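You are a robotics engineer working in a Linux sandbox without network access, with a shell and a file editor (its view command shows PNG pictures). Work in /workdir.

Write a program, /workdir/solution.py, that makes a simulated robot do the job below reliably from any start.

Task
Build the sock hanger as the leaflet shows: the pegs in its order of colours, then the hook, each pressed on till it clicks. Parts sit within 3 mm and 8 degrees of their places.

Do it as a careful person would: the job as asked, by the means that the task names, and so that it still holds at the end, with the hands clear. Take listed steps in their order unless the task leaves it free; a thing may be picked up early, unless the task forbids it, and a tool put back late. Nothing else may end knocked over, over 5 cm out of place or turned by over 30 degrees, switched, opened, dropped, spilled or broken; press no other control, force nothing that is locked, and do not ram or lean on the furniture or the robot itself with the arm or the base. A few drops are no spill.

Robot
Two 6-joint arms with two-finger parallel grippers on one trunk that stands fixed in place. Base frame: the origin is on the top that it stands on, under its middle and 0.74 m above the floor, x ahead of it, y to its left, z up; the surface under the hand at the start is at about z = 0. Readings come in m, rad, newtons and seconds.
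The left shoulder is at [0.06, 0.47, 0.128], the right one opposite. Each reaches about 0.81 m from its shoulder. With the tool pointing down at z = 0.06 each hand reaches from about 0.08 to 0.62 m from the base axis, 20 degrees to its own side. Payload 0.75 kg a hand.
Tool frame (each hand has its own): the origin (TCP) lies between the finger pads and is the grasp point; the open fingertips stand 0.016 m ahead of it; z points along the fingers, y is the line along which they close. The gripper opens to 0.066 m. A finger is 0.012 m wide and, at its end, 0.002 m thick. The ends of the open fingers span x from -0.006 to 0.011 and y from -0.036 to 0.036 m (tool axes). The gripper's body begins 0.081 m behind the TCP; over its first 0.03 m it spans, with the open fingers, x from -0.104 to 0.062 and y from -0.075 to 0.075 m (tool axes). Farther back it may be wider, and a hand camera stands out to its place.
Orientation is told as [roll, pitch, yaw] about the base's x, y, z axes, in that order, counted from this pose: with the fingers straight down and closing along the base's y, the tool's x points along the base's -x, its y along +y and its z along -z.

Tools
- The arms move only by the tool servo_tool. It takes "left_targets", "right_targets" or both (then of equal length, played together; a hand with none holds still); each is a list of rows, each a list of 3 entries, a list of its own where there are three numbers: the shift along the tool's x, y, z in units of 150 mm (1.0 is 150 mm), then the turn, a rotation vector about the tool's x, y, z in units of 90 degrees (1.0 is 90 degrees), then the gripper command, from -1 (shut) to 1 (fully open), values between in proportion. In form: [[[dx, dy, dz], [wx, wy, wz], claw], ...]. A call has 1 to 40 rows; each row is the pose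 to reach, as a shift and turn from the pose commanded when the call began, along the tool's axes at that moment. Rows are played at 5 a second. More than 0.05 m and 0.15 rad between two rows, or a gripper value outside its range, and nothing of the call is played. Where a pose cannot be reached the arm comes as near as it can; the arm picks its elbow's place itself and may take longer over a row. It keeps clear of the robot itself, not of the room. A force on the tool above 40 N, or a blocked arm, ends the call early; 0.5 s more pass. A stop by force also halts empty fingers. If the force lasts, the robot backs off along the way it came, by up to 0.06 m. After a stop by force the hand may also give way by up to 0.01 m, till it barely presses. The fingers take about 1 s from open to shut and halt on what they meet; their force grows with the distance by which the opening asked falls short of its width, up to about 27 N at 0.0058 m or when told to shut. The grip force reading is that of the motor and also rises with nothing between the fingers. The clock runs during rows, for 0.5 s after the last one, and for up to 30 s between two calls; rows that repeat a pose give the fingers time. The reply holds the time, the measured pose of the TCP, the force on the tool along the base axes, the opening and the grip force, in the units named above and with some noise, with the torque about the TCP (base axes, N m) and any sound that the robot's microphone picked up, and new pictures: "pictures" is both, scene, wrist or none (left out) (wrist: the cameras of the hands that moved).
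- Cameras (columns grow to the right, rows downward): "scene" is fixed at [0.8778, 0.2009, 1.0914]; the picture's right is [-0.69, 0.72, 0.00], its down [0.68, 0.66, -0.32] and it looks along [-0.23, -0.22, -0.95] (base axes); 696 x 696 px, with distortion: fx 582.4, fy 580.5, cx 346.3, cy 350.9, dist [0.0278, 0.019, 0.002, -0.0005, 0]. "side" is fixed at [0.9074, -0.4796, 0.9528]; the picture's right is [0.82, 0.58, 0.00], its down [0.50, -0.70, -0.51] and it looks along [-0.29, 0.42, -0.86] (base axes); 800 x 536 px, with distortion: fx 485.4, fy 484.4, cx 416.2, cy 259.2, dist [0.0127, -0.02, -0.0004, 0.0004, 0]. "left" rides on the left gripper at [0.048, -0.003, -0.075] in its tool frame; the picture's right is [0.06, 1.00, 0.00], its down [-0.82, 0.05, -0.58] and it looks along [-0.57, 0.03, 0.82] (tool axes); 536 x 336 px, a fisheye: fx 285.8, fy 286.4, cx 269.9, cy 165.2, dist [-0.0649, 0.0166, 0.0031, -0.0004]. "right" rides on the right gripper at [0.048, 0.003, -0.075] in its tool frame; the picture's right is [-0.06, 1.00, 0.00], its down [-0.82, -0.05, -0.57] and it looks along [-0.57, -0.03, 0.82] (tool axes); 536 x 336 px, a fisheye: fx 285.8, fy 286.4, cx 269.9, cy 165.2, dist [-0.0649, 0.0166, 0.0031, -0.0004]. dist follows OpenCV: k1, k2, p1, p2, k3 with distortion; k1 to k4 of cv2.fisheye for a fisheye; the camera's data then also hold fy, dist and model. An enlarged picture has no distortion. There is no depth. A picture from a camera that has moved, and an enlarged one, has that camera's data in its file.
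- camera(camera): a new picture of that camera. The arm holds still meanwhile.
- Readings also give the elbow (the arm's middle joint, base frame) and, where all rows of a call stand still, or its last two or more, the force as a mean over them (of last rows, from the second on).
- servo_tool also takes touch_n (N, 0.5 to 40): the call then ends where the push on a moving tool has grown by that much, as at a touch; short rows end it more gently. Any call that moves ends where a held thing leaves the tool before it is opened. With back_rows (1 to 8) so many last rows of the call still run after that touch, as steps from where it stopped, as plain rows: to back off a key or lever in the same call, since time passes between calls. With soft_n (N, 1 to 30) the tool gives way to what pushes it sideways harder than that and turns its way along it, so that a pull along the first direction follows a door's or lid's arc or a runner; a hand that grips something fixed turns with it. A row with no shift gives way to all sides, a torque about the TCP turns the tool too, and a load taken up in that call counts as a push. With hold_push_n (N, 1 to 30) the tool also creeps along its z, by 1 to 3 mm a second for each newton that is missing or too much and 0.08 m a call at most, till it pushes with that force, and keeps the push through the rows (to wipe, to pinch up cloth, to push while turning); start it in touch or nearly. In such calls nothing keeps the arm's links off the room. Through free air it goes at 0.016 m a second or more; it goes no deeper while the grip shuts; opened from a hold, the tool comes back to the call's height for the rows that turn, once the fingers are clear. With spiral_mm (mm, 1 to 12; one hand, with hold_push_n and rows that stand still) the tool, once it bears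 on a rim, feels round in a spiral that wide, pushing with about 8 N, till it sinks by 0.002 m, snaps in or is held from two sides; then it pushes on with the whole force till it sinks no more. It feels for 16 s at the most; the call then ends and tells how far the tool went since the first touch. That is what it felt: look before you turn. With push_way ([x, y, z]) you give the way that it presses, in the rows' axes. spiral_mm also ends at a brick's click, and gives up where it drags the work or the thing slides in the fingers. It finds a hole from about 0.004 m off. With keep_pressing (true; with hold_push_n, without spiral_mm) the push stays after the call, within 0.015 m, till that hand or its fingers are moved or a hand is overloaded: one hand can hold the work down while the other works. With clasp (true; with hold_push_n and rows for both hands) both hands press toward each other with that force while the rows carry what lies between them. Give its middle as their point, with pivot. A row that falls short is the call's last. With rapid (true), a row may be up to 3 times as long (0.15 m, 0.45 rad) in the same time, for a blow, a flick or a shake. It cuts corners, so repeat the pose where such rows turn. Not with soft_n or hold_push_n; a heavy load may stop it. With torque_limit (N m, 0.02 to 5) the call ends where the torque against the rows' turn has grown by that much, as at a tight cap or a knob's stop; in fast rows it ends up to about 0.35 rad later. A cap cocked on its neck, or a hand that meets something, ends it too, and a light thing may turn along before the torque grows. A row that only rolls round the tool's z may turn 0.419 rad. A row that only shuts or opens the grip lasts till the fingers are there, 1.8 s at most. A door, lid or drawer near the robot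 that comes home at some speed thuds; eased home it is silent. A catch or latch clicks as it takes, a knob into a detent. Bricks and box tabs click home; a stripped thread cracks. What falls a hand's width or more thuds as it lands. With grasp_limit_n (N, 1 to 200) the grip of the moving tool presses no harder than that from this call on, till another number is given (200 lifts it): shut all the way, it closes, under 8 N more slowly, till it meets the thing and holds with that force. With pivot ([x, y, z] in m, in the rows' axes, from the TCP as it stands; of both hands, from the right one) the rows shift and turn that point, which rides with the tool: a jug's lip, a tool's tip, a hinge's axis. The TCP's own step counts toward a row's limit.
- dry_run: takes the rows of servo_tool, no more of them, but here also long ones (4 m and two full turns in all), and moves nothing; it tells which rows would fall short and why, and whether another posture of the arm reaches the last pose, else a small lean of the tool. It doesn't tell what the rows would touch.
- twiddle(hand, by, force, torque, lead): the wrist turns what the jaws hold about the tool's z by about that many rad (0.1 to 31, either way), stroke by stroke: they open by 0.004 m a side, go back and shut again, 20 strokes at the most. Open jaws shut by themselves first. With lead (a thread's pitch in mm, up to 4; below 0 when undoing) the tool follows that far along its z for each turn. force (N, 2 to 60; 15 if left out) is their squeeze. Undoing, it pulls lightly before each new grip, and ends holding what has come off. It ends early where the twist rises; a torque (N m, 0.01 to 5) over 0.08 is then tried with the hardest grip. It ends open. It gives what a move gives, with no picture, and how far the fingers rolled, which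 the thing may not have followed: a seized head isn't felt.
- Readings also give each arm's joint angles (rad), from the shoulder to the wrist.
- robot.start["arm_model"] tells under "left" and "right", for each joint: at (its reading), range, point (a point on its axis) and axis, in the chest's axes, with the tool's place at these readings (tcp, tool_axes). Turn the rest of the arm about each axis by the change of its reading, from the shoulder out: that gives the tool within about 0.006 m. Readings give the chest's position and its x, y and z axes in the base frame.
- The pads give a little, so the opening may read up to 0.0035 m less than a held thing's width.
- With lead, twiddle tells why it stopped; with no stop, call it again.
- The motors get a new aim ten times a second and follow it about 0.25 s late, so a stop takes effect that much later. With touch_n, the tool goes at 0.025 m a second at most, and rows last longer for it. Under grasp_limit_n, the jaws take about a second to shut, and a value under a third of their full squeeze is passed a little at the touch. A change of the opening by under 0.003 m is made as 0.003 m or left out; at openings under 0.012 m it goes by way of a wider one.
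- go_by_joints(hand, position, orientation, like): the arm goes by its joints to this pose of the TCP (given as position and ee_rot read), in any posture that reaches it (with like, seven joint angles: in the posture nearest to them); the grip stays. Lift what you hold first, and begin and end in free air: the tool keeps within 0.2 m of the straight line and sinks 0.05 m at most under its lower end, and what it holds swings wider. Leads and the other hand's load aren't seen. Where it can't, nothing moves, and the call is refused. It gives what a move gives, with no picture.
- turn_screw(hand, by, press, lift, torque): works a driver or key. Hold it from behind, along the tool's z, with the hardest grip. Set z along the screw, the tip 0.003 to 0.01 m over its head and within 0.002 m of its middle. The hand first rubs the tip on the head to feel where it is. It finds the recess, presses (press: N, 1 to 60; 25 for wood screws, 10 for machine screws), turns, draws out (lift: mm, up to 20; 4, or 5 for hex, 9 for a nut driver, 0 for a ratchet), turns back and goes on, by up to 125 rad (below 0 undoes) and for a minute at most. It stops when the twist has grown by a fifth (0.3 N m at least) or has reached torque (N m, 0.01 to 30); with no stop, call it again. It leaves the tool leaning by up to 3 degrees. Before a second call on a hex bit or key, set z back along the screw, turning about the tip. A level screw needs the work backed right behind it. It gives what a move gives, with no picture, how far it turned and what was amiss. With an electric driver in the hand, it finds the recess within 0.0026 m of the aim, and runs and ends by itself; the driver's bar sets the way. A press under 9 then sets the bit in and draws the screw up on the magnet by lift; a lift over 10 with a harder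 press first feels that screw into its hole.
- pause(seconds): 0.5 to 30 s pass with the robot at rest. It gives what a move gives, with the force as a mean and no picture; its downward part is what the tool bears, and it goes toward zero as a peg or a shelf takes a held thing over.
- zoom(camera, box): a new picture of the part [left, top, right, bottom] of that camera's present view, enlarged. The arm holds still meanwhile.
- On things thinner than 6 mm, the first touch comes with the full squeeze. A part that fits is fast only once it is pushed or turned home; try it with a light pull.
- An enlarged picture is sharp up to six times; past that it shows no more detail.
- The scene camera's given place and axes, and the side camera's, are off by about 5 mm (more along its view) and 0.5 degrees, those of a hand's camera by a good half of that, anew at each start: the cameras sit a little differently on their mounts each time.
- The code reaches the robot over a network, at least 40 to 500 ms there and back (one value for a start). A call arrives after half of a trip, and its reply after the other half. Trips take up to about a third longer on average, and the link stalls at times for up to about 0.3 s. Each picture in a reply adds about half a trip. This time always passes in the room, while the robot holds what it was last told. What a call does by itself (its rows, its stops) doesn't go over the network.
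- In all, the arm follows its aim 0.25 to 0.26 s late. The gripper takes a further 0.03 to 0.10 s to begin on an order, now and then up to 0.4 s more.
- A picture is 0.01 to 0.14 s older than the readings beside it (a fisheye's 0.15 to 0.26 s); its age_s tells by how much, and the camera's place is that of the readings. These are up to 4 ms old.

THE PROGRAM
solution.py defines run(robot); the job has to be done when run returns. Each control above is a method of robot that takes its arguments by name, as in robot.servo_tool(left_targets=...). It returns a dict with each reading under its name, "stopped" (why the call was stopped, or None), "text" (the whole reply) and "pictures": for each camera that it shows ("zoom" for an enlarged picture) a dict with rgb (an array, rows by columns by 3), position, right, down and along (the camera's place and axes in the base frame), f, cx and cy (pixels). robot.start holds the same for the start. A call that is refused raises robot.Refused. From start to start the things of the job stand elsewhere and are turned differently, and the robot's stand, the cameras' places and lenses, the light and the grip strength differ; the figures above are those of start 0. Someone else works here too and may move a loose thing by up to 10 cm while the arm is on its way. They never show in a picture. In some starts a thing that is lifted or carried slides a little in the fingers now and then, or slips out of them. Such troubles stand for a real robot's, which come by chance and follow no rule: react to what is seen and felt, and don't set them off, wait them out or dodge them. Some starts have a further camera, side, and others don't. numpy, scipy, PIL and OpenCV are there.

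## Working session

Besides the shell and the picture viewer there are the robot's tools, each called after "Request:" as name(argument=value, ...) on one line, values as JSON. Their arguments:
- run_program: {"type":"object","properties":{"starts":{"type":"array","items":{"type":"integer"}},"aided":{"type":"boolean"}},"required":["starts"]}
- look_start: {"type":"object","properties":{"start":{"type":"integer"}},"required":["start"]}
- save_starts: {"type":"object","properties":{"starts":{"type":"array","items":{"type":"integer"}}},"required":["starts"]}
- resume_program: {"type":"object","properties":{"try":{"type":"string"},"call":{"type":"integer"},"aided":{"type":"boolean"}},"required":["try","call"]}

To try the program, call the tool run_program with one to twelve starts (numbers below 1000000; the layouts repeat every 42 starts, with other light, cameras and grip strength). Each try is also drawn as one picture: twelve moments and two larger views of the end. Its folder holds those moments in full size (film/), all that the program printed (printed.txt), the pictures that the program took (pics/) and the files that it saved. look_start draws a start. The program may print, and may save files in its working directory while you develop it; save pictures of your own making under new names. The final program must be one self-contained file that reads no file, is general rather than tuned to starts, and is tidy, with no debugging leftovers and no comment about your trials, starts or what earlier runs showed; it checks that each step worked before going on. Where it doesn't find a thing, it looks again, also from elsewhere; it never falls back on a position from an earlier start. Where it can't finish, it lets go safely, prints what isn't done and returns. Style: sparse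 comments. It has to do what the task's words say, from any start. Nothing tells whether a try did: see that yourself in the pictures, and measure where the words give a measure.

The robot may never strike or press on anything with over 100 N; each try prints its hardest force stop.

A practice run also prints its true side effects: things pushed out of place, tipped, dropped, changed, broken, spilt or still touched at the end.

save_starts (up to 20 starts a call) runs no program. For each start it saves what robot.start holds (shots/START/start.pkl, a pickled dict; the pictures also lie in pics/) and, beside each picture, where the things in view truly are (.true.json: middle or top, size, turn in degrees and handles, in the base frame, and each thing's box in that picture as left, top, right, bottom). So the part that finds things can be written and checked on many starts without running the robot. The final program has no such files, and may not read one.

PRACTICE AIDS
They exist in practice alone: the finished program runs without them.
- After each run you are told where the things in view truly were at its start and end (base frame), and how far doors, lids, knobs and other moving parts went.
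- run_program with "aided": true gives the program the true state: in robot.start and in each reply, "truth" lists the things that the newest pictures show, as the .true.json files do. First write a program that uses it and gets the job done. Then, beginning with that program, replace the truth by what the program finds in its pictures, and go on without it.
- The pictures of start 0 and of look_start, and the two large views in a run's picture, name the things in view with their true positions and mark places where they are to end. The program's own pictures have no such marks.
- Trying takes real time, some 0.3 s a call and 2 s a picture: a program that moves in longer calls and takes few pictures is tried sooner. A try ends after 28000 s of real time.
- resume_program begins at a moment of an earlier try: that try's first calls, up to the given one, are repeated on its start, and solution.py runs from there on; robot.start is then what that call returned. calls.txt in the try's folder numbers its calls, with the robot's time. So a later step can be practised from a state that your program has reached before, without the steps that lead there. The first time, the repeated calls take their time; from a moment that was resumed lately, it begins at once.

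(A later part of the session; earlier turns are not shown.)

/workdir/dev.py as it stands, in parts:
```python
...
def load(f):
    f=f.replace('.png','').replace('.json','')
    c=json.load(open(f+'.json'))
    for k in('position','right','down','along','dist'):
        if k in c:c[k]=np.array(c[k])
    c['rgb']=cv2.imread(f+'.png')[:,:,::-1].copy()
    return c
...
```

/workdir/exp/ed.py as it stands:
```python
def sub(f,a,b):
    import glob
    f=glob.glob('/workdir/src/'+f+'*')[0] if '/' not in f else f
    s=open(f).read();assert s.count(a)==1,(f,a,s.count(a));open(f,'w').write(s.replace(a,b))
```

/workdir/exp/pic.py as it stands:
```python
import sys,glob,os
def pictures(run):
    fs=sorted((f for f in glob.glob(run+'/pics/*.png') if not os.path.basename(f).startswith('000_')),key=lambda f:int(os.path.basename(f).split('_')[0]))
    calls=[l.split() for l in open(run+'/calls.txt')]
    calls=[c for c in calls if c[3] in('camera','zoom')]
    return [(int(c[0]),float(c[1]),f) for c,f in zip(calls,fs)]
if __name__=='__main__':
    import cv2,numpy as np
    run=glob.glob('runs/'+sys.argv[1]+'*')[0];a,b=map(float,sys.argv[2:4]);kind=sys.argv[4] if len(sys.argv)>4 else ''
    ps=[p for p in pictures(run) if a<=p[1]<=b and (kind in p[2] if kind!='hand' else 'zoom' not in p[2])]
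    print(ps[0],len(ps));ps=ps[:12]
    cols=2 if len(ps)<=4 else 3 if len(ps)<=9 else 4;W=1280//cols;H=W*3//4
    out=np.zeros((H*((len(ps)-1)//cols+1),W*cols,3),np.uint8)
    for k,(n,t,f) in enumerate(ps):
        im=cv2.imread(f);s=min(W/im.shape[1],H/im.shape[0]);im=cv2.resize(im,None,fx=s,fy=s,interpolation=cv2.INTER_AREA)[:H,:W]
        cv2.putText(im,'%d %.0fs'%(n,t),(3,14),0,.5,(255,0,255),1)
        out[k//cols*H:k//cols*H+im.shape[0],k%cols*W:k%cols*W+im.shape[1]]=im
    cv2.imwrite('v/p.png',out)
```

Request:
run_program(starts=[46,48,61,71,80,60])

```text
start 46: the program ran to its end; ended at 750 s after 690 calls; force stops 0; side effects: none; picture: runs/011_start46/film.png
truly, at the start (base frame, m): sock hanger frame middle [0.466, 0.037, 0.009], turned 83.0 degrees; red sock peg middle [0.487, -0.262, 0.011], turned 90.0 degrees; orange sock peg middle [0.58, 0.384, 0.011], turned 95.0 degrees; yellow sock peg middle [0.597, -0.262, 0.011], turned 90.0 degrees; green sock peg middle [0.597, -0.372, 0.011], turned 90.0 degrees; teal sock peg middle [0.574, 0.449, 0.011], turned 95.0 degrees; blue sock peg middle [0.487, -0.372, 0.011], turned 90.0 degrees; purple sock peg middle [0.587, 0.319, 0.011], turned 95.0 degrees; hanger hook middle [0.467, 0.373, 0.01], turned 95.0 degrees; hanger leaflet middle [0.233, 0.006, 0.133], turned 101.0 degrees; hanger peg tray middle [0.545, -0.317, 0.007], turned 90.0 degrees; hanger hook tray middle [0.524, 0.379, 0.007], turned 95.0 degrees
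truly, at the end (base frame, m): sock hanger frame middle [0.462, 0.076, 0.009], turned 83.0 degrees; red sock peg middle [0.504, -0.08, 0.012], turned 83.0 degrees; orange sock peg middle [0.51, -0.03, 0.011], turned 84.0 degrees; yellow sock peg middle [0.516, 0.019, 0.012], turned 83.0 degrees; green sock peg middle [0.522, 0.069, 0.012], turned 84.0 degrees; teal sock peg middle [0.527, 0.119, 0.012], turned 83.0 degrees; blue sock peg middle [0.533, 0.169, 0.012], turned 84.0 degrees; purple sock peg middle [0.539, 0.218, 0.012], turned 83.0 degrees; hanger hook middle [0.399, 0.083, 0.011], turned 84.0 degrees; hanger hook tray middle [0.524, 0.379, 0.007], turned 95.0 degrees; hanger peg tray middle [0.545, -0.317, 0.007], turned 90.0 degrees
The sock hanger is built.
real 1000 s

start 48: the program ran to its end; ended at 686 s after 618 calls; force stops 0; side effects: none; picture: runs/011_start48/film.png
truly, at the start (base frame, m): sock hanger frame middle [0.454, 0.019, 0.009], turned 78.0 degrees; red sock peg middle [0.446, -0.277, 0.011], turned 102.0 degrees; orange sock peg middle [0.581, 0.323, 0.011], turned 89.0 degrees; yellow sock peg middle [0.554, -0.254, 0.011], turned 102.0 degrees; green sock peg middle [0.577, -0.362, 0.011], turned 102.0 degrees; teal sock peg middle [0.582, 0.388, 0.011], turned 89.0 degrees; blue sock peg middle [0.469, -0.384, 0.011], turned 102.0 degrees; purple sock peg middle [0.58, 0.258, 0.011], turned 89.0 degrees; hanger hook middle [0.467, 0.325, 0.01], turned 89.0 degrees; hanger leaflet middle [0.221, 0.007, 0.133], turned 78.0 degrees; hanger peg tray middle [0.515, -0.318, 0.007], turned 102.0 degrees; hanger hook tray middle [0.525, 0.324, 0.007], turned 89.0 degrees
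truly, at the end (base frame, m): sock hanger frame middle [0.443, -0.027, 0.009], turned 86.0 degrees; red sock peg middle [0.494, -0.18, 0.012], turned 87.0 degrees; orange sock peg middle [0.498, -0.13, 0.012], turned 87.0 degrees; yellow sock peg middle [0.501, -0.081, 0.012], turned 86.0 degrees; green sock peg middle [0.504, -0.031, 0.012], turned 86.0 degrees; teal sock peg middle [0.507, 0.019, 0.012], turned 86.0 degrees; blue sock peg middle [0.51, 0.069, 0.012], turned 87.0 degrees; purple sock peg middle [0.513, 0.119, 0.012], turned 86.0 degrees; hanger hook middle [0.38, -0.023, 0.011], turned 86.0 degrees; hanger hook tray middle [0.525, 0.324, 0.007], turned 89.0 degrees; hanger peg tray middle [0.515, -0.318, 0.007], turned 102.0 degrees
Setback: the orange peg is not where it was seen.
The sock hanger is built.
real 928 s

start 61: the program ran to its end; ended at 829 s after 705 calls; force stops 0; side effects: none; picture: runs/011_start61/film.png
truly, at the start (base frame, m): sock hanger frame middle [0.454, -0.026, 0.009], turned 93.0 degrees; red sock peg middle [0.456, -0.296, 0.011], turned 82.0 degrees; orange sock peg middle [0.574, 0.352, 0.011], turned 81.0 degrees; yellow sock peg middle [0.565, -0.312, 0.011], turned 82.0 degrees; green sock peg middle [0.549, -0.421, 0.011], turned 82.0 degrees; teal sock peg middle [0.585, 0.416, 0.011], turned 81.0 degrees; blue sock peg middle [0.44, -0.405, 0.011], turned 82.0 degrees; purple sock peg middle [0.564, 0.288, 0.011], turned 81.0 degrees; hanger hook middle [0.462, 0.371, 0.01], turned 81.0 degrees; hanger leaflet middle [0.228, -0.003, 0.133], turned 88.0 degrees; hanger peg tray middle [0.506, -0.359, 0.007], turned 82.0 degrees; hanger hook tray middle [0.518, 0.361,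 0.007], turned 81.0 degrees
truly, at the end (base frame, m): sock hanger frame middle [0.45, -0.047, 0.009], turned 93.0 degrees; red sock peg middle [0.519, -0.193, 0.011], turned 93.0 degrees; orange sock peg middle [0.516, -0.143, 0.012], turned 93.0 degrees; yellow sock peg middle [0.513, -0.093, 0.012], turned 93.0 degrees; green sock peg middle [0.51, -0.043, 0.012], turned 93.0 degrees; teal sock peg middle [0.507, 0.006, 0.011], turned 93.0 degrees; blue sock peg middle [0.504, 0.057, 0.011], turned 93.0 degrees; purple sock peg middle [0.501, 0.106, 0.012], turned 93.0 degrees; hanger hook middle [0.387, -0.05, 0.011], turned 93.0 degrees; hanger peg tray middle [0.506, -0.359, 0.007], turned 82.0 degrees; hanger hook tray middle [0.519, 0.369, 0.007], turned 80.0 degrees
Setback: the orange peg is not where it was seen.
The sock hanger is built.
real 1088 s

start 71: the program ran to its end; ended at 808 s after 639 calls; force stops 0; side effects: none; picture: runs/011_start71/film.png
truly, at the start (base frame, m): sock hanger frame middle [0.455, 0.03, 0.009], turned 73.0 degrees; red sock peg middle [0.481, -0.269, 0.011], turned 74.0 degrees; orange sock peg middle [0.557, 0.369, 0.011], turned 93.0 degrees; yellow sock peg middle [0.587, -0.298, 0.011], turned 74.0 degrees; green sock peg middle [0.558, -0.404, 0.011], turned 74.0 degrees; teal sock peg middle [0.554, 0.434, 0.011], turned 93.0 degrees; blue sock peg middle [0.452, -0.375, 0.011], turned 74.0 degrees; purple sock peg middle [0.561, 0.304, 0.011], turned 93.0 degrees; hanger hook middle [0.443, 0.363, 0.01], turned 93.0 degrees; hanger leaflet middle [0.213, 0.023, 0.133], turned 100.0 degrees; hanger peg tray middle [0.523, -0.337, 0.007], turned 74.0 degrees; hanger hook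 tray middle [0.501, 0.366, 0.007], turned 93.0 degrees
truly, at the end (base frame, m): sock hanger frame middle [0.449, 0.005, 0.009], turned 74.0 degrees; red sock peg middle [0.465, -0.156, 0.011], turned 73.0 degrees; orange sock peg middle [0.479, -0.108, 0.012], turned 74.0 degrees; yellow sock peg middle [0.493, -0.06, 0.012], turned 74.0 degrees; green sock peg middle [0.506, -0.012, 0.012], turned 74.0 degrees; teal sock peg middle [0.52, 0.036, 0.012], turned 73.0 degrees; blue sock peg middle [0.534, 0.084, 0.012], turned 74.0 degrees; purple sock peg middle [0.548, 0.132, 0.012], turned 74.0 degrees; hanger hook middle [0.388, 0.023, 0.011], turned 74.0 degrees; hanger hook tray middle [0.501, 0.366, 0.007], turned 93.0 degrees; hanger peg tray middle [0.525, -0.336, 0.007], turned 74.0 degrees
Setback: the yellow peg sits badly in the fingers.
Setback: the left arm was stopped: stopped in row 5 (left hand): the held thing left the tool; the commanded pose is now the measured one.
The sock hanger is built.
real 1016 s

start 80: the program ran to its end; ended at 693 s after 593 calls; force stops 0; side effects: none; picture: runs/011_start80/film.png
truly, at the start (base frame, m): sock hanger frame middle [0.46, -0.007, 0.009], turned 77.0 degrees; red sock peg middle [0.452, -0.268, 0.011], turned 87.0 degrees; orange sock peg middle [0.578, 0.334, 0.011], turned 94.0 degrees; yellow sock peg middle [0.562, -0.274, 0.011], turned 87.0 degrees; green sock peg middle [0.556, -0.384, 0.011], turned 87.0 degrees; teal sock peg middle [0.573, 0.399, 0.011], turned 94.0 degrees; blue sock peg middle [0.446, -0.378, 0.011], turned 87.0 degrees; purple sock peg middle [0.582, 0.269, 0.011], turned 94.0 degrees; hanger hook middle [0.464, 0.326, 0.01],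 turned 94.0 degrees; hanger leaflet middle [0.215, 0.0, 0.133], turned 80.0 degrees; hanger hook tray middle [0.521, 0.33, 0.007], turned 94.0 degrees
truly, at the end (base frame, m): sock hanger frame middle [0.451, -0.014, 0.009], turned 77.0 degrees; red sock peg middle [0.477, -0.172, 0.011], turned 79.0 degrees; orange sock peg middle [0.488, -0.125, 0.012], turned 77.0 degrees; yellow sock peg middle [0.499, -0.075, 0.012], turned 78.0 degrees; green sock peg middle [0.51, -0.027, 0.012], turned 77.0 degrees; teal sock peg middle [0.521, 0.022, 0.012], turned 77.0 degrees; blue sock peg middle [0.532, 0.071, 0.012], turned 78.0 degrees; purple sock peg middle [0.543, 0.119, 0.012], turned 76.0 degrees; hanger hook middle [0.39, 0.001, 0.011], turned 77.0 degrees; hanger peg tray middle [0.507, -0.326, 0.007], turned 87.0 degrees; hanger hook tray middle [0.521, 0.33, 0.007], turned 94.0 degrees
The sock hanger is built.
real 909 s

start 60: the program ran to its end; ended at 968 s after 715 calls; force stops 0; side effects: none; picture: runs/011_start60/film.png
truly, at the start (base frame, m): sock hanger frame middle [0.486, -0.02, 0.009], turned 90.0 degrees; red sock peg middle [0.455, -0.286, 0.011], turned 80.0 degrees; orange sock peg middle [0.575, 0.344, 0.011], turned 62.0 degrees; yellow sock peg middle [0.564, -0.304, 0.011], turned 80.0 degrees; green sock peg middle [0.546, -0.413, 0.011], turned 80.0 degrees; teal sock peg middle [0.606, 0.401, 0.011], turned 62.0 degrees; blue sock peg middle [0.437, -0.394, 0.011], turned 80.0 degrees; purple sock peg middle [0.544, 0.287, 0.011], turned 62.0 degrees; hanger hook middle [0.474, 0.398, 0.01], turned 62.0 degrees; hanger leaflet middle [0.24, 0.041, 0.133], turned 90.0 degrees; hanger peg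 tray middle [0.504, -0.35, 0.007], turned 80.0 degrees; hanger hook tray middle [0.525, 0.371, 0.007], turned 62.0 degrees
truly, at the end (base frame, m): sock hanger frame middle [0.372, 0.305, 0.009], turned 96.0 degrees; red sock peg middle [0.447, 0.162, 0.011], turned 97.0 degrees; orange sock peg middle [0.442, 0.212, 0.012], turned 98.0 degrees; yellow sock peg middle [0.437, 0.261, 0.011], turned 96.0 degrees; green sock peg middle [0.432, 0.311, 0.011], turned 96.0 degrees; teal sock peg middle [0.427, 0.36, 0.012], turned 96.0 degrees; blue sock peg middle [0.422, 0.41, 0.012], turned 97.0 degrees; purple sock peg middle [0.578, 0.426, 0.011], turned 62.0 degrees; hanger hook middle [0.508, 0.538, 0.01], turned 62.0 degrees; hanger hook tray middle [0.559, 0.511, 0.007], turned 62.0 degrees
Setback: the side camera does not show the frame.
Setback: the side camera does not show the frame.
Setback: the side camera does not show the frame.
Setback: the side camera does not show the frame.
Setback: the side camera does not show the frame.
Setback: the side camera does not show the frame.
Setback: the side camera does not show the frame.
Setback: the side camera does not show the frame.
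Setback: the side camera does not show the frame.
Setback: the side camera does not show the frame.
Setback: the side camera does not show the frame.
Setback: the side camera does not show the frame.
Not done: the purple peg would not go on. Still to go on: purple, hook
real 1181 s
```

```bash
cd /workdir; grep -n -E "PLAN|TROUBLE|survey" runs/011_start60/log.txt | cut -c1-120 | grep -v "does not show" | tail -12; L=$(grep -n "PLAN" runs/011_start60/log.txt | tail -1 | cut -d: -f1); sed -n "$L,+28p" runs/011_start60/log.txt | cut -c1-200
```

```text
241:survey scene pic 350 leaflet (233 51 -0) frame (402 317 6) 92 86 78
244:survey scene pic 357 leaflet (233 51 -0) frame (402 317 6) 92 86 78
247:survey scene pic 364 leaflet (233 51 -0) frame (402 317 6) 92 86 78
250:survey scene pic 371 leaflet (233 51 -0) frame (402 317 6) 92 86 78
253:survey scene pic 378 leaflet (233 51 -0) frame (402 317 6) 92 86 78
256:survey scene pic 385 leaflet (233 51 -0) frame (402 317 6) 92 86 78
259:survey scene pic 392 leaflet (233 51 -0) frame (402 317 6) 92 86 78
262:survey scene pic 399 leaflet (233 51 -0) frame (402 317 6) 92 86 78
265:survey scene pic 406 leaflet (233 51 -0) frame (402 317 6) 92 86 78
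268:survey scene pic 413 leaflet (233 51 -0) frame (402 317 6) 92 86 78
271:survey scene pic 420 leaflet (233 51 -0) frame (402 317 6) 92 86 78
274:TROUBLE in build the purple peg would not go on q 
PLAN blue peg left lean 0 mount m18
  take 
   loose [  5.1   2.3  59.3] moved [ -1.3  -5.4   3.6  -1.8  -0.8   0.5] 73 t573 F[ -2.4   3.6  -0.6] w65.6 
   loose [ -0.4  -1.0  23.2] moved [ -1.2  -4.7   3.3  -1.1  -0.5   0.6] 78 t577 F[ -1.5   1.7   0.0] w31.6 
   loose [ -1.7  -0.6   7.7] moved [ -1.6  -4.3   3.5  -1.0  -0.5   0.7] 77 t580 F[ -0.1  -0.8   2.3] w31.6 
   loose [  0.7  -0.1  -0.5] moved [ -1.6  -4.5   3.4  -0.9  -0.5   0.8] 79 t583 F[ -0.1   0.0   1.3] w31.6 
  thread 77
   frame [  5.3  -3.1  39.4  -0.4   0.3  -0.9] corr [ -4.3  -2.2   0.2] held [ -1.7   1.7   0.3] 70 74 73/268 38/17 44/62 53/130 35/-9 t594 F[  3.9  -1.2  -1.0] w15.7 
   frame [ -0.4   1.3  19.8  -0.1   0.9  -0.1] corr [ -0.5   0.2  -0.1] held [ -1.6   1.7   0.2] 72 69/223 t597 F[  0.2   0.2   1.3] w15.7 
   frame [ -1.2  -0.5  14.1  -0.8   0.4  -0.0] corr [ -0.0  -0.2   0.2] held [ -1.7   1.8   0.3] 76 68/188 t600 F[  0.1  -0.7   1.8] w15.7 
   frame [ -2.3   1.3  14.0  -0.3   0.4  -0.1] corr [ -0.1   1.1   0.4] held [ -1.7   1.8   0.4] 75 59/128 t602 F[ -0.7   0.4   0.4] w15.7 
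   frame [  0.3  -1.7  16.2   0.2  -0.1   0.2] corr [  0.0  -1.0  -0.7] held [ -1.7   1.8   0.3] 70 69/199 t605 F[ -2.9   0.3  -0.2] w15.7 
   frame [  1.9  -0.8  16.1   0.6  -0.5   0.3] corr [  0.3   0.1   0.5] held [ -1.7   1.8   0.3] 72 70/204 t608 F[  1.0  -0.2   1.6] w15.7 
   frame [ -0.1   0.8  15.4   0.2   0.2  -0.2] corr [ -0.2  -0.1  -0.2] held [ -1.6   1.7   0.2] 74 67/191 t610 F[  0.3  -0.4   0.2] w15.6 
   frame [  0.4   0.2  10.1  -0.0  -0.1  -0.1] corr [  0.7   0.1   0.3] held [ -1.7   1.8   0.3] 73 68/169 t613 F[  0.2  -0.2   2.7] w15.6 
   frame [  0.3   0.1   5.2  -0.3   0.0   0.2] corr [  0.1  -0.2  -0.4] held [ -1.7   1.9   0.4] 73 66/166 t616 F[ -2.4   0.5   9.4] w15.6 
  press 
   bear 5 dz-0.7 t618 F[ -1.5   1.1  12.2] w15.6 
   bear 5 dz-2.7 t620 F[  1.8  -0.7  10.2] w15.6 
  TEXT servo_tool heard: snap
   bear 5 dz-1.7 t622 F[  3.7  -0.1  15.9] w15.6 snap
   end [  0.4   0.0   0.4  -0.4   0.1   0.6] t624 F[ -1.4   0.9   3.4] w15.6 snap
survey scene pic 255 leaflet (233 51 -0) frame (402 317 6) 92 86 74
   seat blue peg on its stud [ -0.2   0.1   0.7] 78
survey scene pic 259 leaflet (233 51 -0) frame (402 317 6) 92 86 78
TROUBLE in confirm the scene camera does not show the purple peg q 
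TROUBLE in confirm the side camera does not show the frame q 83 75 9 5
survey scene pic 266 leaflet (233 51 -0) frame (402 317 6) 92 86 78
TROUBLE in confirm the scene camera does not show the purple peg q 
```

View /workdir/runs/011_start60/film.png

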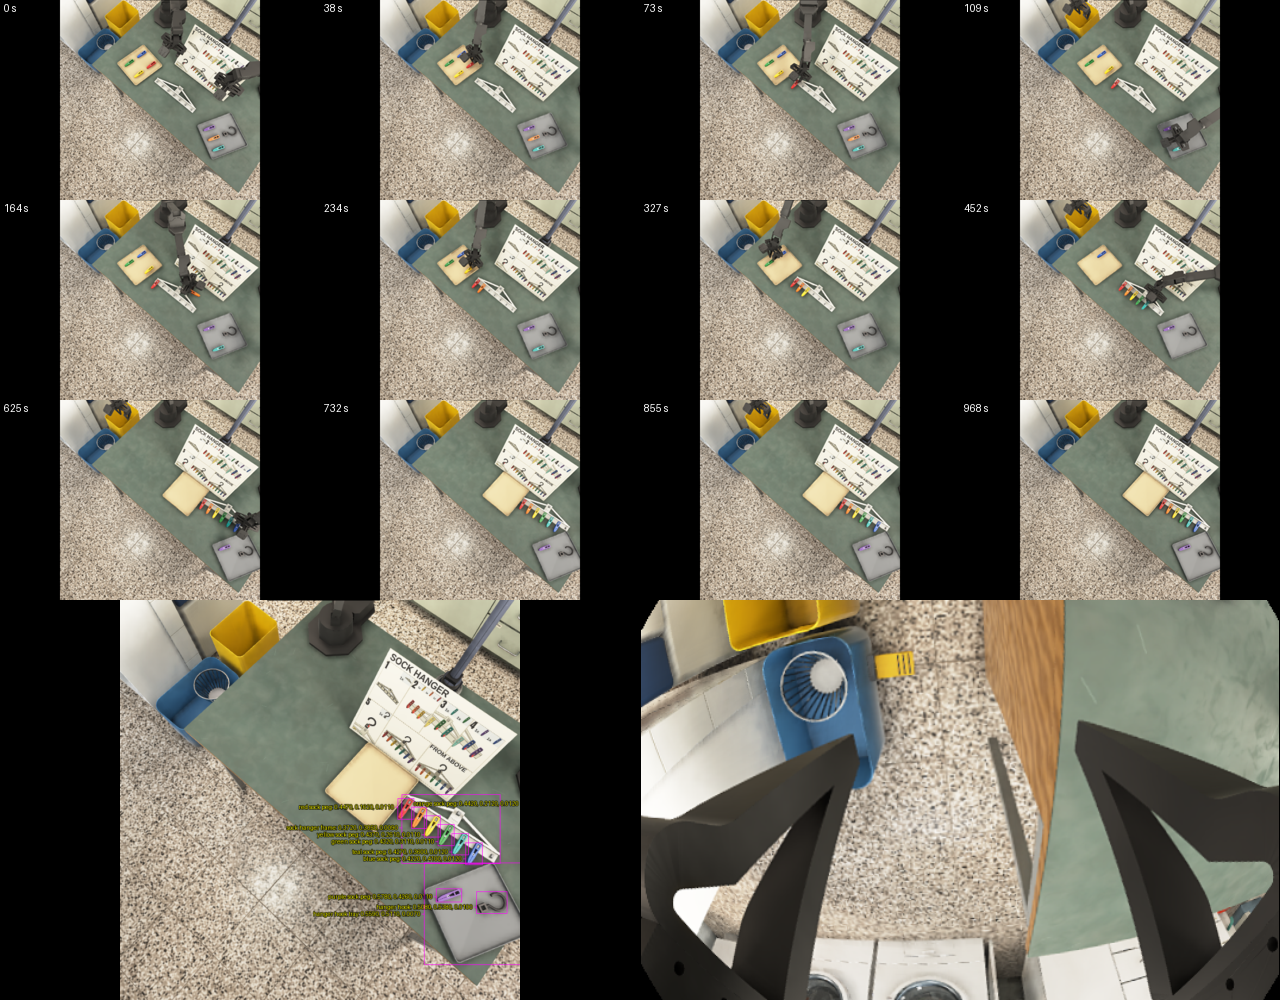

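```bash
cd /workdir && L=$(grep -n "PLAN blue" runs/011_start60/log.txt | head -1 | cut -d: -f1); sed -n "$((L-2)),+22p" runs/011_start60/log.txt | cut -c1-220; cat > exp/tr.py <<'E'
import sys,pickle,numpy as np,glob
np.set_printoptions(linewidth=220,formatter={'float':lambda x:'%6.1f'%x})
P=pickle.load(open(glob.glob('runs/'+sys.argv[1]+'*')[0]+'/plays.pkl','rb'))
a,b=float(sys.argv[2]),float(sys.argv[3])
for p in P:
    if a<=p['t']<=b:print('%4.0f %s %-7s n%2d'%(p['t'],p['side'][0],p['by'][:7],p['n']),p['T'][:3,3]*1e3,'F',p['F'],'q',np.round(p['q'],2).tolist(),'aim-q',((p['aim']-p['q'])*1e3).astype(int))
E
python3 exp/tr.py 011_start60 505 565
```

```text
survey scene pic 207 leaflet (236 50 -0) frame (493 19 -1) 94 92 80
   part blue peg (404 -381 -10) 85 32
PLAN blue peg right lean 30 relay (393 80 100) m18
  take 
   loose [-31.8  -0.7  55.8] moved [  5.7  -0.4   1.2  -0.7  -0.8  -1.3] 83 t522 F[  0.1  -0.5   1.8] w65.6 
   loose [ -5.2  -1.9  15.9] moved [  6.3  -0.5   1.1  -1.0  -0.8  -1.6] 84 t526 F[ -2.8  -0.4   0.3] w31.6 
   loose [  1.7  -1.1   4.8] moved [  6.2  -0.6   1.2  -0.9  -0.9  -1.7] 82 t529 F[ -1.9  -1.7   2.5] w31.6 
   loose [  0.9   1.3   1.1] moved [  6.0  -0.4   1.2  -0.8  -0.7  -1.4] 76 t532 F[  0.8  -0.3   2.6] w31.6 
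  lay 80
TROUBLE in sight_frame the frame is not where it was seen q 42 29 43 30 43 29 43 43 43 42 43 29 43 30 43 43 43 9 10/-67 9/-70 8/-97 10/-68 8/-97 10/-69 9/-98 11/-61 6/-78 9/-70 5/-108 8/-72 9/-70 11/-61 10/-95 5/-108 8/-
  lower 
   end [ -1.9  -3.0  17.9  -0.3  -0.1   0.0] t553 F[ -3.6  -3.5  -0.9] w15.7 
survey scene pic 223 leaflet (233 51 -0) frame (401 315 6) 92 85 81
   part blue peg (392 78 100) 82 39
PLAN blue peg left lean 0 mount m18
  take 
   loose [  5.1   2.3  59.3] moved [ -1.3  -5.4   3.6  -1.8  -0.8   0.5] 73 t573 F[ -2.4   3.6  -0.6] w65.6 
   loose [ -0.4  -1.0  23.2] moved [ -1.2  -4.7   3.3  -1.1  -0.5   0.6] 78 t577 F[ -1.5   1.7   0.0] w31.6 
   loose [ -1.7  -0.6   7.7] moved [ -1.6  -4.3   3.5  -1.0  -0.5   0.7] 77 t580 F[ -0.1  -0.8   2.3] w31.6 
   loose [  0.7  -0.1  -0.5] moved [ -1.6  -4.5   3.4  -0.9  -0.5   0.8] 79 t583 F[ -0.1   0.0   1.3] w31.6 
  thread 77
   frame [  5.3  -3.1  39.4  -0.4   0.3  -0.9] corr [ -4.3  -2.2   0.2] held [ -1.7   1.7   0.3] 70 74 73/268 38/17 44/62 53/130 35/-9 t594 F[  3.9  -1.2  -1.0] w15.7 
   frame [ -0.4   1.3  19.8  -0.1   0.9  -0.1] corr [ -0.5   0.2  -0.1] held [ -1.6   1.7   0.2] 72 69/223 t597 F[  0.2   0.2   1.3] w15.7 
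 505 r nudge   n 1 [ 493.9  -78.8   25.1] F [   4.9    4.8   -0.1] q [0.73, 0.81, 0.98, -0.04, 1.21, 0.73] aim-q [-10 -35  -6   1  -1   7]
 507 r set_fin n 1 [ 495.8  -81.3   24.4] F [   4.3    4.4   -0.5] q [0.72, 0.81, 0.98, -0.04, 1.21, 0.74] aim-q [ -4 -33  -9   1   3   3]
 509 r travel  n 3 [ 493.2  -84.5   50.8] F [  -0.1    0.7   -2.2] q [0.72, 0.79, 0.92, -0.04, 1.32, 0.74] aim-q [  0 -34 -28   2   3  -8]
 513 r travel  n15 [ 368.9 -599.7  158.2] F [  -2.4   -0.1   -1.3] q [-0.46, -0.07, 1.88, 0.06, 1.34, -0.47] aim-q [  0 -10 -19  -2   4   0]
 522 r travel  n 8 [ 374.0 -375.7   78.0] F [   0.1   -0.5    1.8] q [0.39, -0.22, 2.42, -0.44, 0.53, 0.93] aim-q [  4   0   0 -10  -5  13]
 526 r nudge   n 8 [ 401.0 -382.6   38.5] F [  -2.8   -0.4    0.3] q [0.33, -0.04, 2.39, -0.53, 0.39, 1.0] aim-q [ -6  -3 -17  -3   0  -3]
 529 r nudge   n 3 [ 407.9 -383.4   27.5] F [  -1.9   -1.7    2.5] q [0.33, 0.01, 2.38, -0.6, 0.36, 1.06] aim-q [ -1  -5 -13   1   0   3]
 532 r nudge   n 1 [ 407.4 -380.7   23.8] F [   0.8   -0.3    2.6] q [0.34, 0.02, 2.39, -0.65, 0.35, 1.13] aim-q [ 6 -3 -2 -1  0  0]
 534 r set_fin n 1 [ 407.2 -380.1   23.4] F [   0.1   -0.4    4.1] q [0.34, 0.03, 2.39, -0.64, 0.34, 1.12] aim-q [ 6 -5 -4 -8  6  9]
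 536 r travel  n 3 [ 405.9 -381.2   58.3] F [   0.8   -0.1   -2.8] q [0.34, -0.07, 2.34, -0.45, 0.48, 0.92] aim-q [ -1 -20 -16   8   3 -12]
 543 r travel  n22 [ 400.8   72.9   65.2] F [  -4.8   -7.4   -0.2] q [0.86, 0.88, 0.8, 0.48, 1.16, -0.97] aim-q [ 11 -17 -10   5   0  -9]
 549 r nudge   n 5 [ 398.8   75.4   43.7] F [   3.2    0.2    1.6] q [0.87, 0.89, 0.87, 0.49, 1.07, -1.01] aim-q [ 19 -19   3   8   1 -15]
 550 r nudge   n 3 [ 397.6   76.0   40.1] F [   3.9   -1.3    5.1] q [0.87, 0.89, 0.88, 0.5, 1.06, -1.03] aim-q [ 27  -6   1   9   3 -15]
 553 r ease    n 5 [ 396.0   76.3   40.8] F [  -3.6   -3.5   -0.9] q [0.87, 0.89, 0.87, 0.5, 1.07, -1.03] aim-q [ -2 -20  -4  -2 -10   3]
 554 r set_fin n 1 [ 397.8   76.1   40.7] F [   0.0   -0.7   -0.6] q [0.87, 0.89, 0.87, 0.49, 1.07, -1.03] aim-q [ -2 -20  -4   6  -4   3]
 556 r travel  n 3 [ 396.3   73.7   65.2] F [   0.2   -0.4   -2.6] q [0.87, 0.88, 0.8, 0.47, 1.16, -0.98] aim-q [  0 -38 -24  -1   5   8]
 562 r travel  n25 [ 370.0 -598.4  159.2] F [  -1.9    0.3   -1.8] q [-0.46, -0.07, 1.88, 0.06, 1.34, -0.47] aim-q [ -4  -8 -17   0   6   2]
```

```bash
cd /workdir && python3 exp/pic.py 011_start60 528 546 hand; L=$(grep -n "PLAN blue" runs/011_start60/log.txt | head -1 | cut -d: -f1); sed -n "$((L+7))p" runs/011_start60/log.txt | cut -c1-120; ls runs/011_start60/film
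```

```text
(378, 529.4, 'runs/011_start60/pics/423_right.png') 4
TROUBLE in sight_frame the frame is not where it was seen q 42 29 43 30 43 29 43 43 43 42 43 29 43 30 43 43 43 9 10/-67 
00_0s.png
01_38s.png
02_73s.png
03_109s.png
04_164s.png
05_234s.png
06_327s.png
07_452s.png
08_625s.png
09_732s.png
10_855s.png
11_968s.png
```

View /workdir/v/p.png

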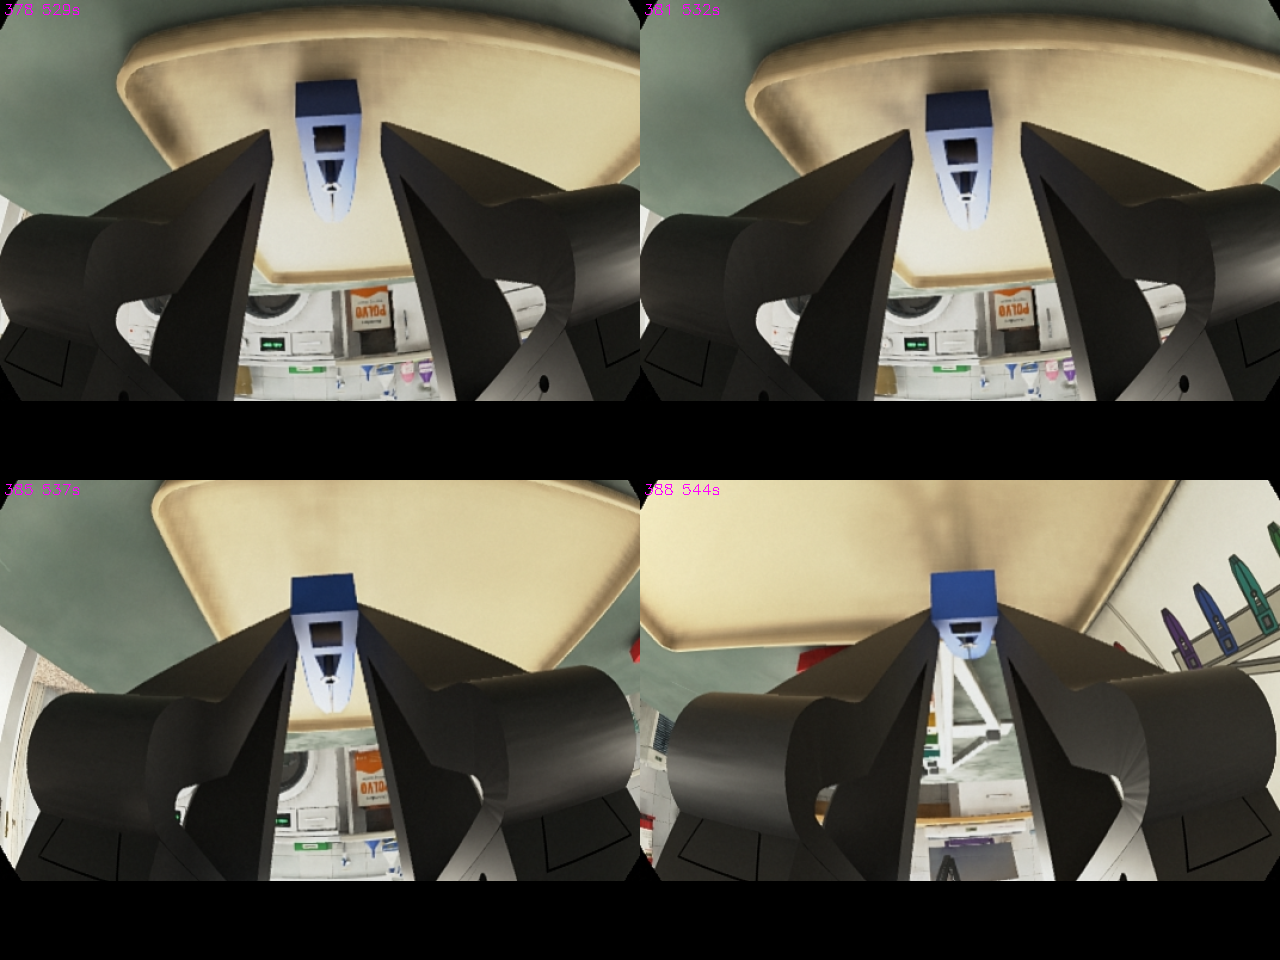

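```bash
cd /workdir && for s in 48 61; do echo == $s; grep -B4 -A3 TROUBLE runs/011_start$s/log.txt | cut -c1-170; done; echo == 71;  grep -B3 -A9 TROUBLE runs/011_start71/log.txt | cut -c1-190
```

```text
== 48
   part orange peg (556 327 -0) 84 25
PLAN orange peg left lean -10 relay (405 80 80) m19
  take 
   loose [ 11.6  10.2  58.0] moved [ -0.0  -0.0   0.0   0.0  -0.0  -0.0] 85 t70 F[ -7.6   2.1  -1.7] w66.0 
TROUBLE in sight_loose the orange peg is not where it was seen q 6 6 6 6 6 6 6 6 6 6 6 6 6 6 6 6 6
survey scene pic 47 leaflet (225 7 -11) frame (491 14 -12) 93 93 85
   part orange peg (542 301 -4) 84 26
PLAN orange peg left lean -10 relay (405 80 80) m19
== 61
   part orange peg (544 359 -9) 81 30
PLAN orange peg left lean 10 relay (393 80 100) m20
  take 
   loose [-21.3  -2.5  65.2] moved [  0.0  -0.0  -0.0  -0.0   0.0   0.0] 80 t76 F[ -4.8   1.0   0.7] w65.9 
TROUBLE in sight_loose the orange peg is not where it was seen q 7 7 7 7 7 7 7 7 7 7 7 7 7 7 7 7 7
survey scene pic 47 leaflet (228 -2 -2) frame (488 -21 3) 95 90 74
   part orange peg (509 330 -19) 28 57
PLAN orange peg left lean 10 relay (393 80 100) m20
== 71
   loose [  1.7  -0.0  23.3] moved [ -1.2  -1.2   4.9   0.2   1.3  -1.0] 78 t233 F[ -4.2  -2.1   1.0] w31.7 
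   loose [  0.3   1.3   6.0] moved [ -0.6  -1.3   5.2   0.1   1.3  -1.0] 73 t236 F[  0.4   0.4   1.5] w31.7 
   loose [ -0.3  -1.2  -0.7] moved [ -0.5  -1.2   5.2   0.4   1.3  -1.1] 75 t238 F[ -0.4   0.0   1.5] w31.7 
TROUBLE in pick_up the yellow peg sits badly in the fingers q 35 37 36 33 37 33 37 36 37 36 34 29 37 23 38 35 37
  lower 
   end [  0.5   1.0  24.1   0.3   0.0  -0.2] t250 F[  0.1  -0.5   0.0] w15.6 
survey scene pic 107 leaflet (208 23 10) frame (484 -9 -17) 93 91 83
   part yellow peg (554 -289 -16) 78 28
PLAN yellow peg right lean 10 mount m25
  take 
   loose [-12.4  -4.4  55.4] moved [ -2.3  -1.3   4.6  -0.0   1.2  -1.0] 72 t266 F[ -3.6  -1.1  -0.5] w65.5 
   loose [  0.1   2.5  21.0] moved [ -1.2  -1.0   5.4  -0.2   1.5  -1.0] 74 t270 F[ -4.7  -1.9   0.3] w31.7 
   loose [ -0.4   1.3   6.6] moved [ -0.5  -1.3   5.0  -0.1   1.3  -1.0] 77 t273 F[ -2.4   0.1   0.8] w31.7 
--
   loose [ -0.5   0.7   0.4] moved [ -0.4   0.5  -1.1  -1.2   0.8   0.3] 81 t569 F[ -2.2   4.1  -0.6] w31.7 
  thread 20 22 22 25 45 21 45 18 20 25 29 23 45 24 45 23 25
  TEXT servo_tool stopped in row 5 (left hand): the held thing left the tool; the commanded pose is now the measured one
TROUBLE in play the left arm was stopped: stopped in row 5 (left hand): the held thing left the tool; the commanded pose is now the measured one q 
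survey scene pic 249 leaflet (208 23 10) frame (479 -2 -16) 93 92 80
   part blue peg (378 35 -74) 25 70
PLAN blue peg left lean 10 mount m25
  take 
   loose [-11.7  -4.0  63.0] moved [ -1.4  -0.5  -1.4  -1.0   0.7   0.3] 84 t595 F[ -2.7   3.7  -1.0] w66.0 
   loose [ -0.7  -0.3  21.3] moved [ -0.7   0.1  -1.3  -1.1   0.6   0.3] 82 t599 F[ -3.3   3.9   0.3] w31.9 
   loose [ -0.3  -0.1   7.9] moved [ -0.3   0.6  -1.1  -1.3   0.7   0.2] 79 t601 F[  0.6  -1.3   0.8] w31.9 
   loose [ -0.2  -0.3  -1.4] moved [ -0.3   0.7  -1.3  -1.3   0.6   0.2] 81 t604 F[ -1.6   0.8   1.1] w31.9 
   loose [ -1.7  -0.7  -1.6] moved [ -0.4   0.7  -1.3  -1.2   0.8   0.3] 83 t606 F[ -2.9   3.3  -0.1] w31.9 
```

```bash
cd /workdir && python3 exp/pic.py 011_start71 237 246 hand; cp v/p.png v/p1.png; python3 exp/pic.py 011_start71 568 578 hand; python3 -c "
import cv2,numpy as np
cv2.imwrite('v/p.png',np.vstack([cv2.imread('v/p1.png')[:400],cv2.imread('v/p.png')[:400]]))"; python3 exp/tr.py 011_start71 240 253;python3 exp/tr.py 011_start71 571 586; grep -h "frame \[" runs/011_start*/log.txt | grep -E "/.*/.*/.*/" | sed 's/.*held//' | cut -c1-85 | awk 'NR%2==0' | head -40
```

```text
(179, 238.3, 'runs/011_start71/pics/209_right.png') 2
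(434, 569.5, 'runs/011_start71/pics/480_left.png') 2
 241 r set_fin n 1 [ 558.3 -292.4   24.2] F [   2.2    2.5    5.7] q [0.38, 0.62, 1.34, -0.12, 1.02, 0.76] aim-q [-4 -9 -5 -1  2  0]
 242 r travel  n 3 [ 554.8 -293.6   55.1] F [  -0.4   -0.1   -2.6] q [0.38, 0.59, 1.29, -0.11, 1.13, 0.75] aim-q [  0 -33 -13   0  -9  -5]
 246 r travel  n 1 [ 553.1 -294.3   57.0] F [  -2.2   -0.6   -1.5] q [0.38, 0.59, 1.28, -0.11, 1.15, 0.75] aim-q [  0 -22 -11   0  -5  -2]
 247 r travel  n 1 [ 556.4 -293.2   59.3] F [  -0.1    0.1   -0.2] q [0.38, 0.59, 1.28, -0.11, 1.14, 0.75] aim-q [  3 -28  -8   0  -7   0]
 249 r nudge   n 3 [ 558.8 -290.8   49.0] F [   0.1   -0.1    6.4] q [0.38, 0.6, 1.3, -0.11, 1.09, 0.76] aim-q [ 3 -4  3  3 -8  1]
 250 r ease    n 3 [ 558.8 -290.8   49.0] F [   0.1   -0.5    0.0] q [0.38, 0.6, 1.3, -0.11, 1.09, 0.76] aim-q [  1 -18  -9  -2  -2   1]
 252 r set_fin n 1 [ 559.7 -291.4   49.0] F [   1.9    0.0    1.0] q [0.38, 0.6, 1.3, -0.11, 1.09, 0.76] aim-q [  1 -18  -9   3   1   0]
 572 l set_fin n 1 [ 371.3  -21.1   20.0] F [  -0.2    1.8    2.0] q [0.99, 0.81, 1.01, 0.06, 1.14, -0.45] aim-q [  4 -14  -9   1  -2   6]
 574 l travel  n 3 [ 368.7  -16.8   47.7] F [   0.0    0.2   -2.3] q [0.99, 0.78, 0.96, 0.06, 1.24, -0.44] aim-q [  0 -29 -32   1   7   5]
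 579 l set_fin n 1 [ 415.3   21.0  114.6] F [   1.9   -1.9    1.5] q [0.89, 0.72, 0.85, 0.04, 1.4, -0.17] aim-q [  0 -20  -9  -1   1   1]
 581 l travel  n 3 [ 413.8   23.0  157.3] F [  -4.7    4.8   -1.7] q [0.89, 0.72, 0.71, 0.04, 1.53, -0.17] aim-q [  0  -2 -36   0  12   5]
 585 l travel  n16 [ 368.1  596.1  160.6] F [  -3.1   -2.2   -1.2] q [-0.37, -0.08, 1.88, -0.02, 1.3, -0.4] aim-q [ -9  -3 -17   0  -4  -6]
 [ -1.0  -1.4   3.5] 77 27 52/73 52/75 32/-41 32/-41 53/76 33/-38 53/76 53/76 52/75 1
 [  1.0   2.8  -0.3] 81 28 39/11 69/70 24/-14 40/18 33/2 0/0 t264 F[ -1.7  -1.7  -0.6
 [ -0.4  -0.1  -0.5] 66 41 43/20 79/98 18/-42 47/32 47/15 15/0 t360 F[ -4.1  -4.7  -1
 [  0.9   1.4  -0.8] 67 73 74/348 54/134 60/230 54/162 38/22 t460 F[ -5.6   3.8   0.1
 [ -0.3  -0.0  -0.3] 68 47 80/99 19/-35 44/37 49/15 16/0 t550 F[ -3.3  -2.3  -0.9] w1
 [ -0.7   0.5  11.2] 41 41 39 30 41 30 33 41 41 77 76 76/180 39/8 44/32 31/-1 29/-15 
 [  0.2   0.1  -0.8] 79 74 74/287 45/128 53/171 69/166 72/91 t34 F[ -4.7  -4.1  -0.8]
 [  1.1   1.2  -0.7] 84 69 70/198 54/135 59/162 59/109 50/40 t150 F[  4.0   4.4  -1.1
 [  1.0   1.4  -0.3] 77 69 69/252 60/161 56/165 53/129 42/54 t290 F[ -5.2  -7.1  -0.8
 [ -0.1   1.2  -0.0] 82 71 70/160 25/-19 22/-34 40/14 41/13 t425 F[ -3.4  -5.2  -0.3]
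 [  1.0   1.6  -0.7] 70 73 73/223 50/32 46/49 32/0 31/-6 t518 F[ -5.9   3.9  -1.0] w1
 [ -1.2   2.2  -0.0] 73 77 78/365 31/-21 37/33 37/37 31/-15 t647 F[ -3.6  -7.0  -0.3]
 [ -0.5   0.4   6.2] 76 82 82/164 64/37 58/66 34/-1 30/2 t121 F[ -3.4   3.9  -0.8] w1
 [  0.5   1.6  -0.1] 81 75 75/313 57/181 60/228 53/140 47/57 t240 F[ -5.4  -4.5  -0.4
 [ -0.8   0.2   0.2] 81 68 68/185 56/78 62/130 46/70 32/0 t442 F[ -3.5   4.5  -1.0] w
 [ -0.6   0.1  -0.4] 77 64 64/198 42/74 49/125 61/118 64/69 t38 F[ -4.3  -2.2   0.3] 
 [ -0.0  -0.5   0.7] 81 67 68/134 53/95 57/108 60/73 63/42 t166 F[ -1.1  -0.6   0.2] 
 [  0.7   1.4  -0.4] 68 67 67/295 56/182 56/189 55/167 41/63 t352 F[ -4.8  -4.9  -1.7
 [ -0.1   0.8   0.5] 61 67 66/74 24/-13 28/1 42/13 37/4 t515 F[ -3.6  -3.9  -0.3] w15
 [ -2.5  -4.9   0.3] 78 75 75/206 54/36 48/50 32/7 33/6 t630 F[ -4.6   4.0   0.3] w16
 [  0.1   0.1  -0.3] 70 64 64/149 26/-54 28/-29 24/-61 24/-60 t778 F[ -0.3   1.5   1.
 [  0.3   1.0  -0.4] 75 65 65/178 48/47 33/-9 29/-21 30/-25 t100 F[ -2.9   3.6  -1.1]
 [ -0.8  -1.0   0.0] 80 73 73/337 57/196 61/251 58/197 50/85 t284 F[ -5.0  -4.7  -0.2
 [  0.3   1.3  -0.2] 80 67 68/276 56/156 57/184 54/150 42/64 t398 F[ -5.0   6.8  -1.2
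 [ -3.3  -0.1  -2.0] 82 69 70/157 21/-47 24/-34 34/16 45/23 t528 F[ -1.9  -5.3  -0.1]
 [  0.6   1.2  -0.2] 75 73 73/227 50/32 45/44 30/-5 31/-7 t679 F[ -4.4   3.5  -0.9] w
 [ -0.1  -0.6  -0.3] 77 81 82/368 30/-23 28/-38 25/-59 25/-57 t769 F[ -3.5   5.3  -0.
 [  0.9   0.4  -0.3] 75 83 83/127 53/18 58/47 34/-2 30/13 t88 F[ -4.2   3.8  -0.6] w1
 [ -0.6   0.0   0.2] 77 75 75/366 59/227 65/291 55/170 46/61 t197 F[ -4.2  -5.8  -1.2
 [ -0.5   0.6  -0.5] 73 79 79/325 59/130 65/219 56/157 37/24 t353 F[ -6.2   6.1  -1.1
 [ -0.2   0.6   0.3] 76 76 76/268 39/19 51/103 51/120 34/-4 t460 F[ -5.6   4.3  -0.3]
 [  0.6   0.8  -0.5] 75 73 73/57 0/0 35/3 34/1 12/-71 t600 F[ -3.3   5.3  -0.4] w21.5
```

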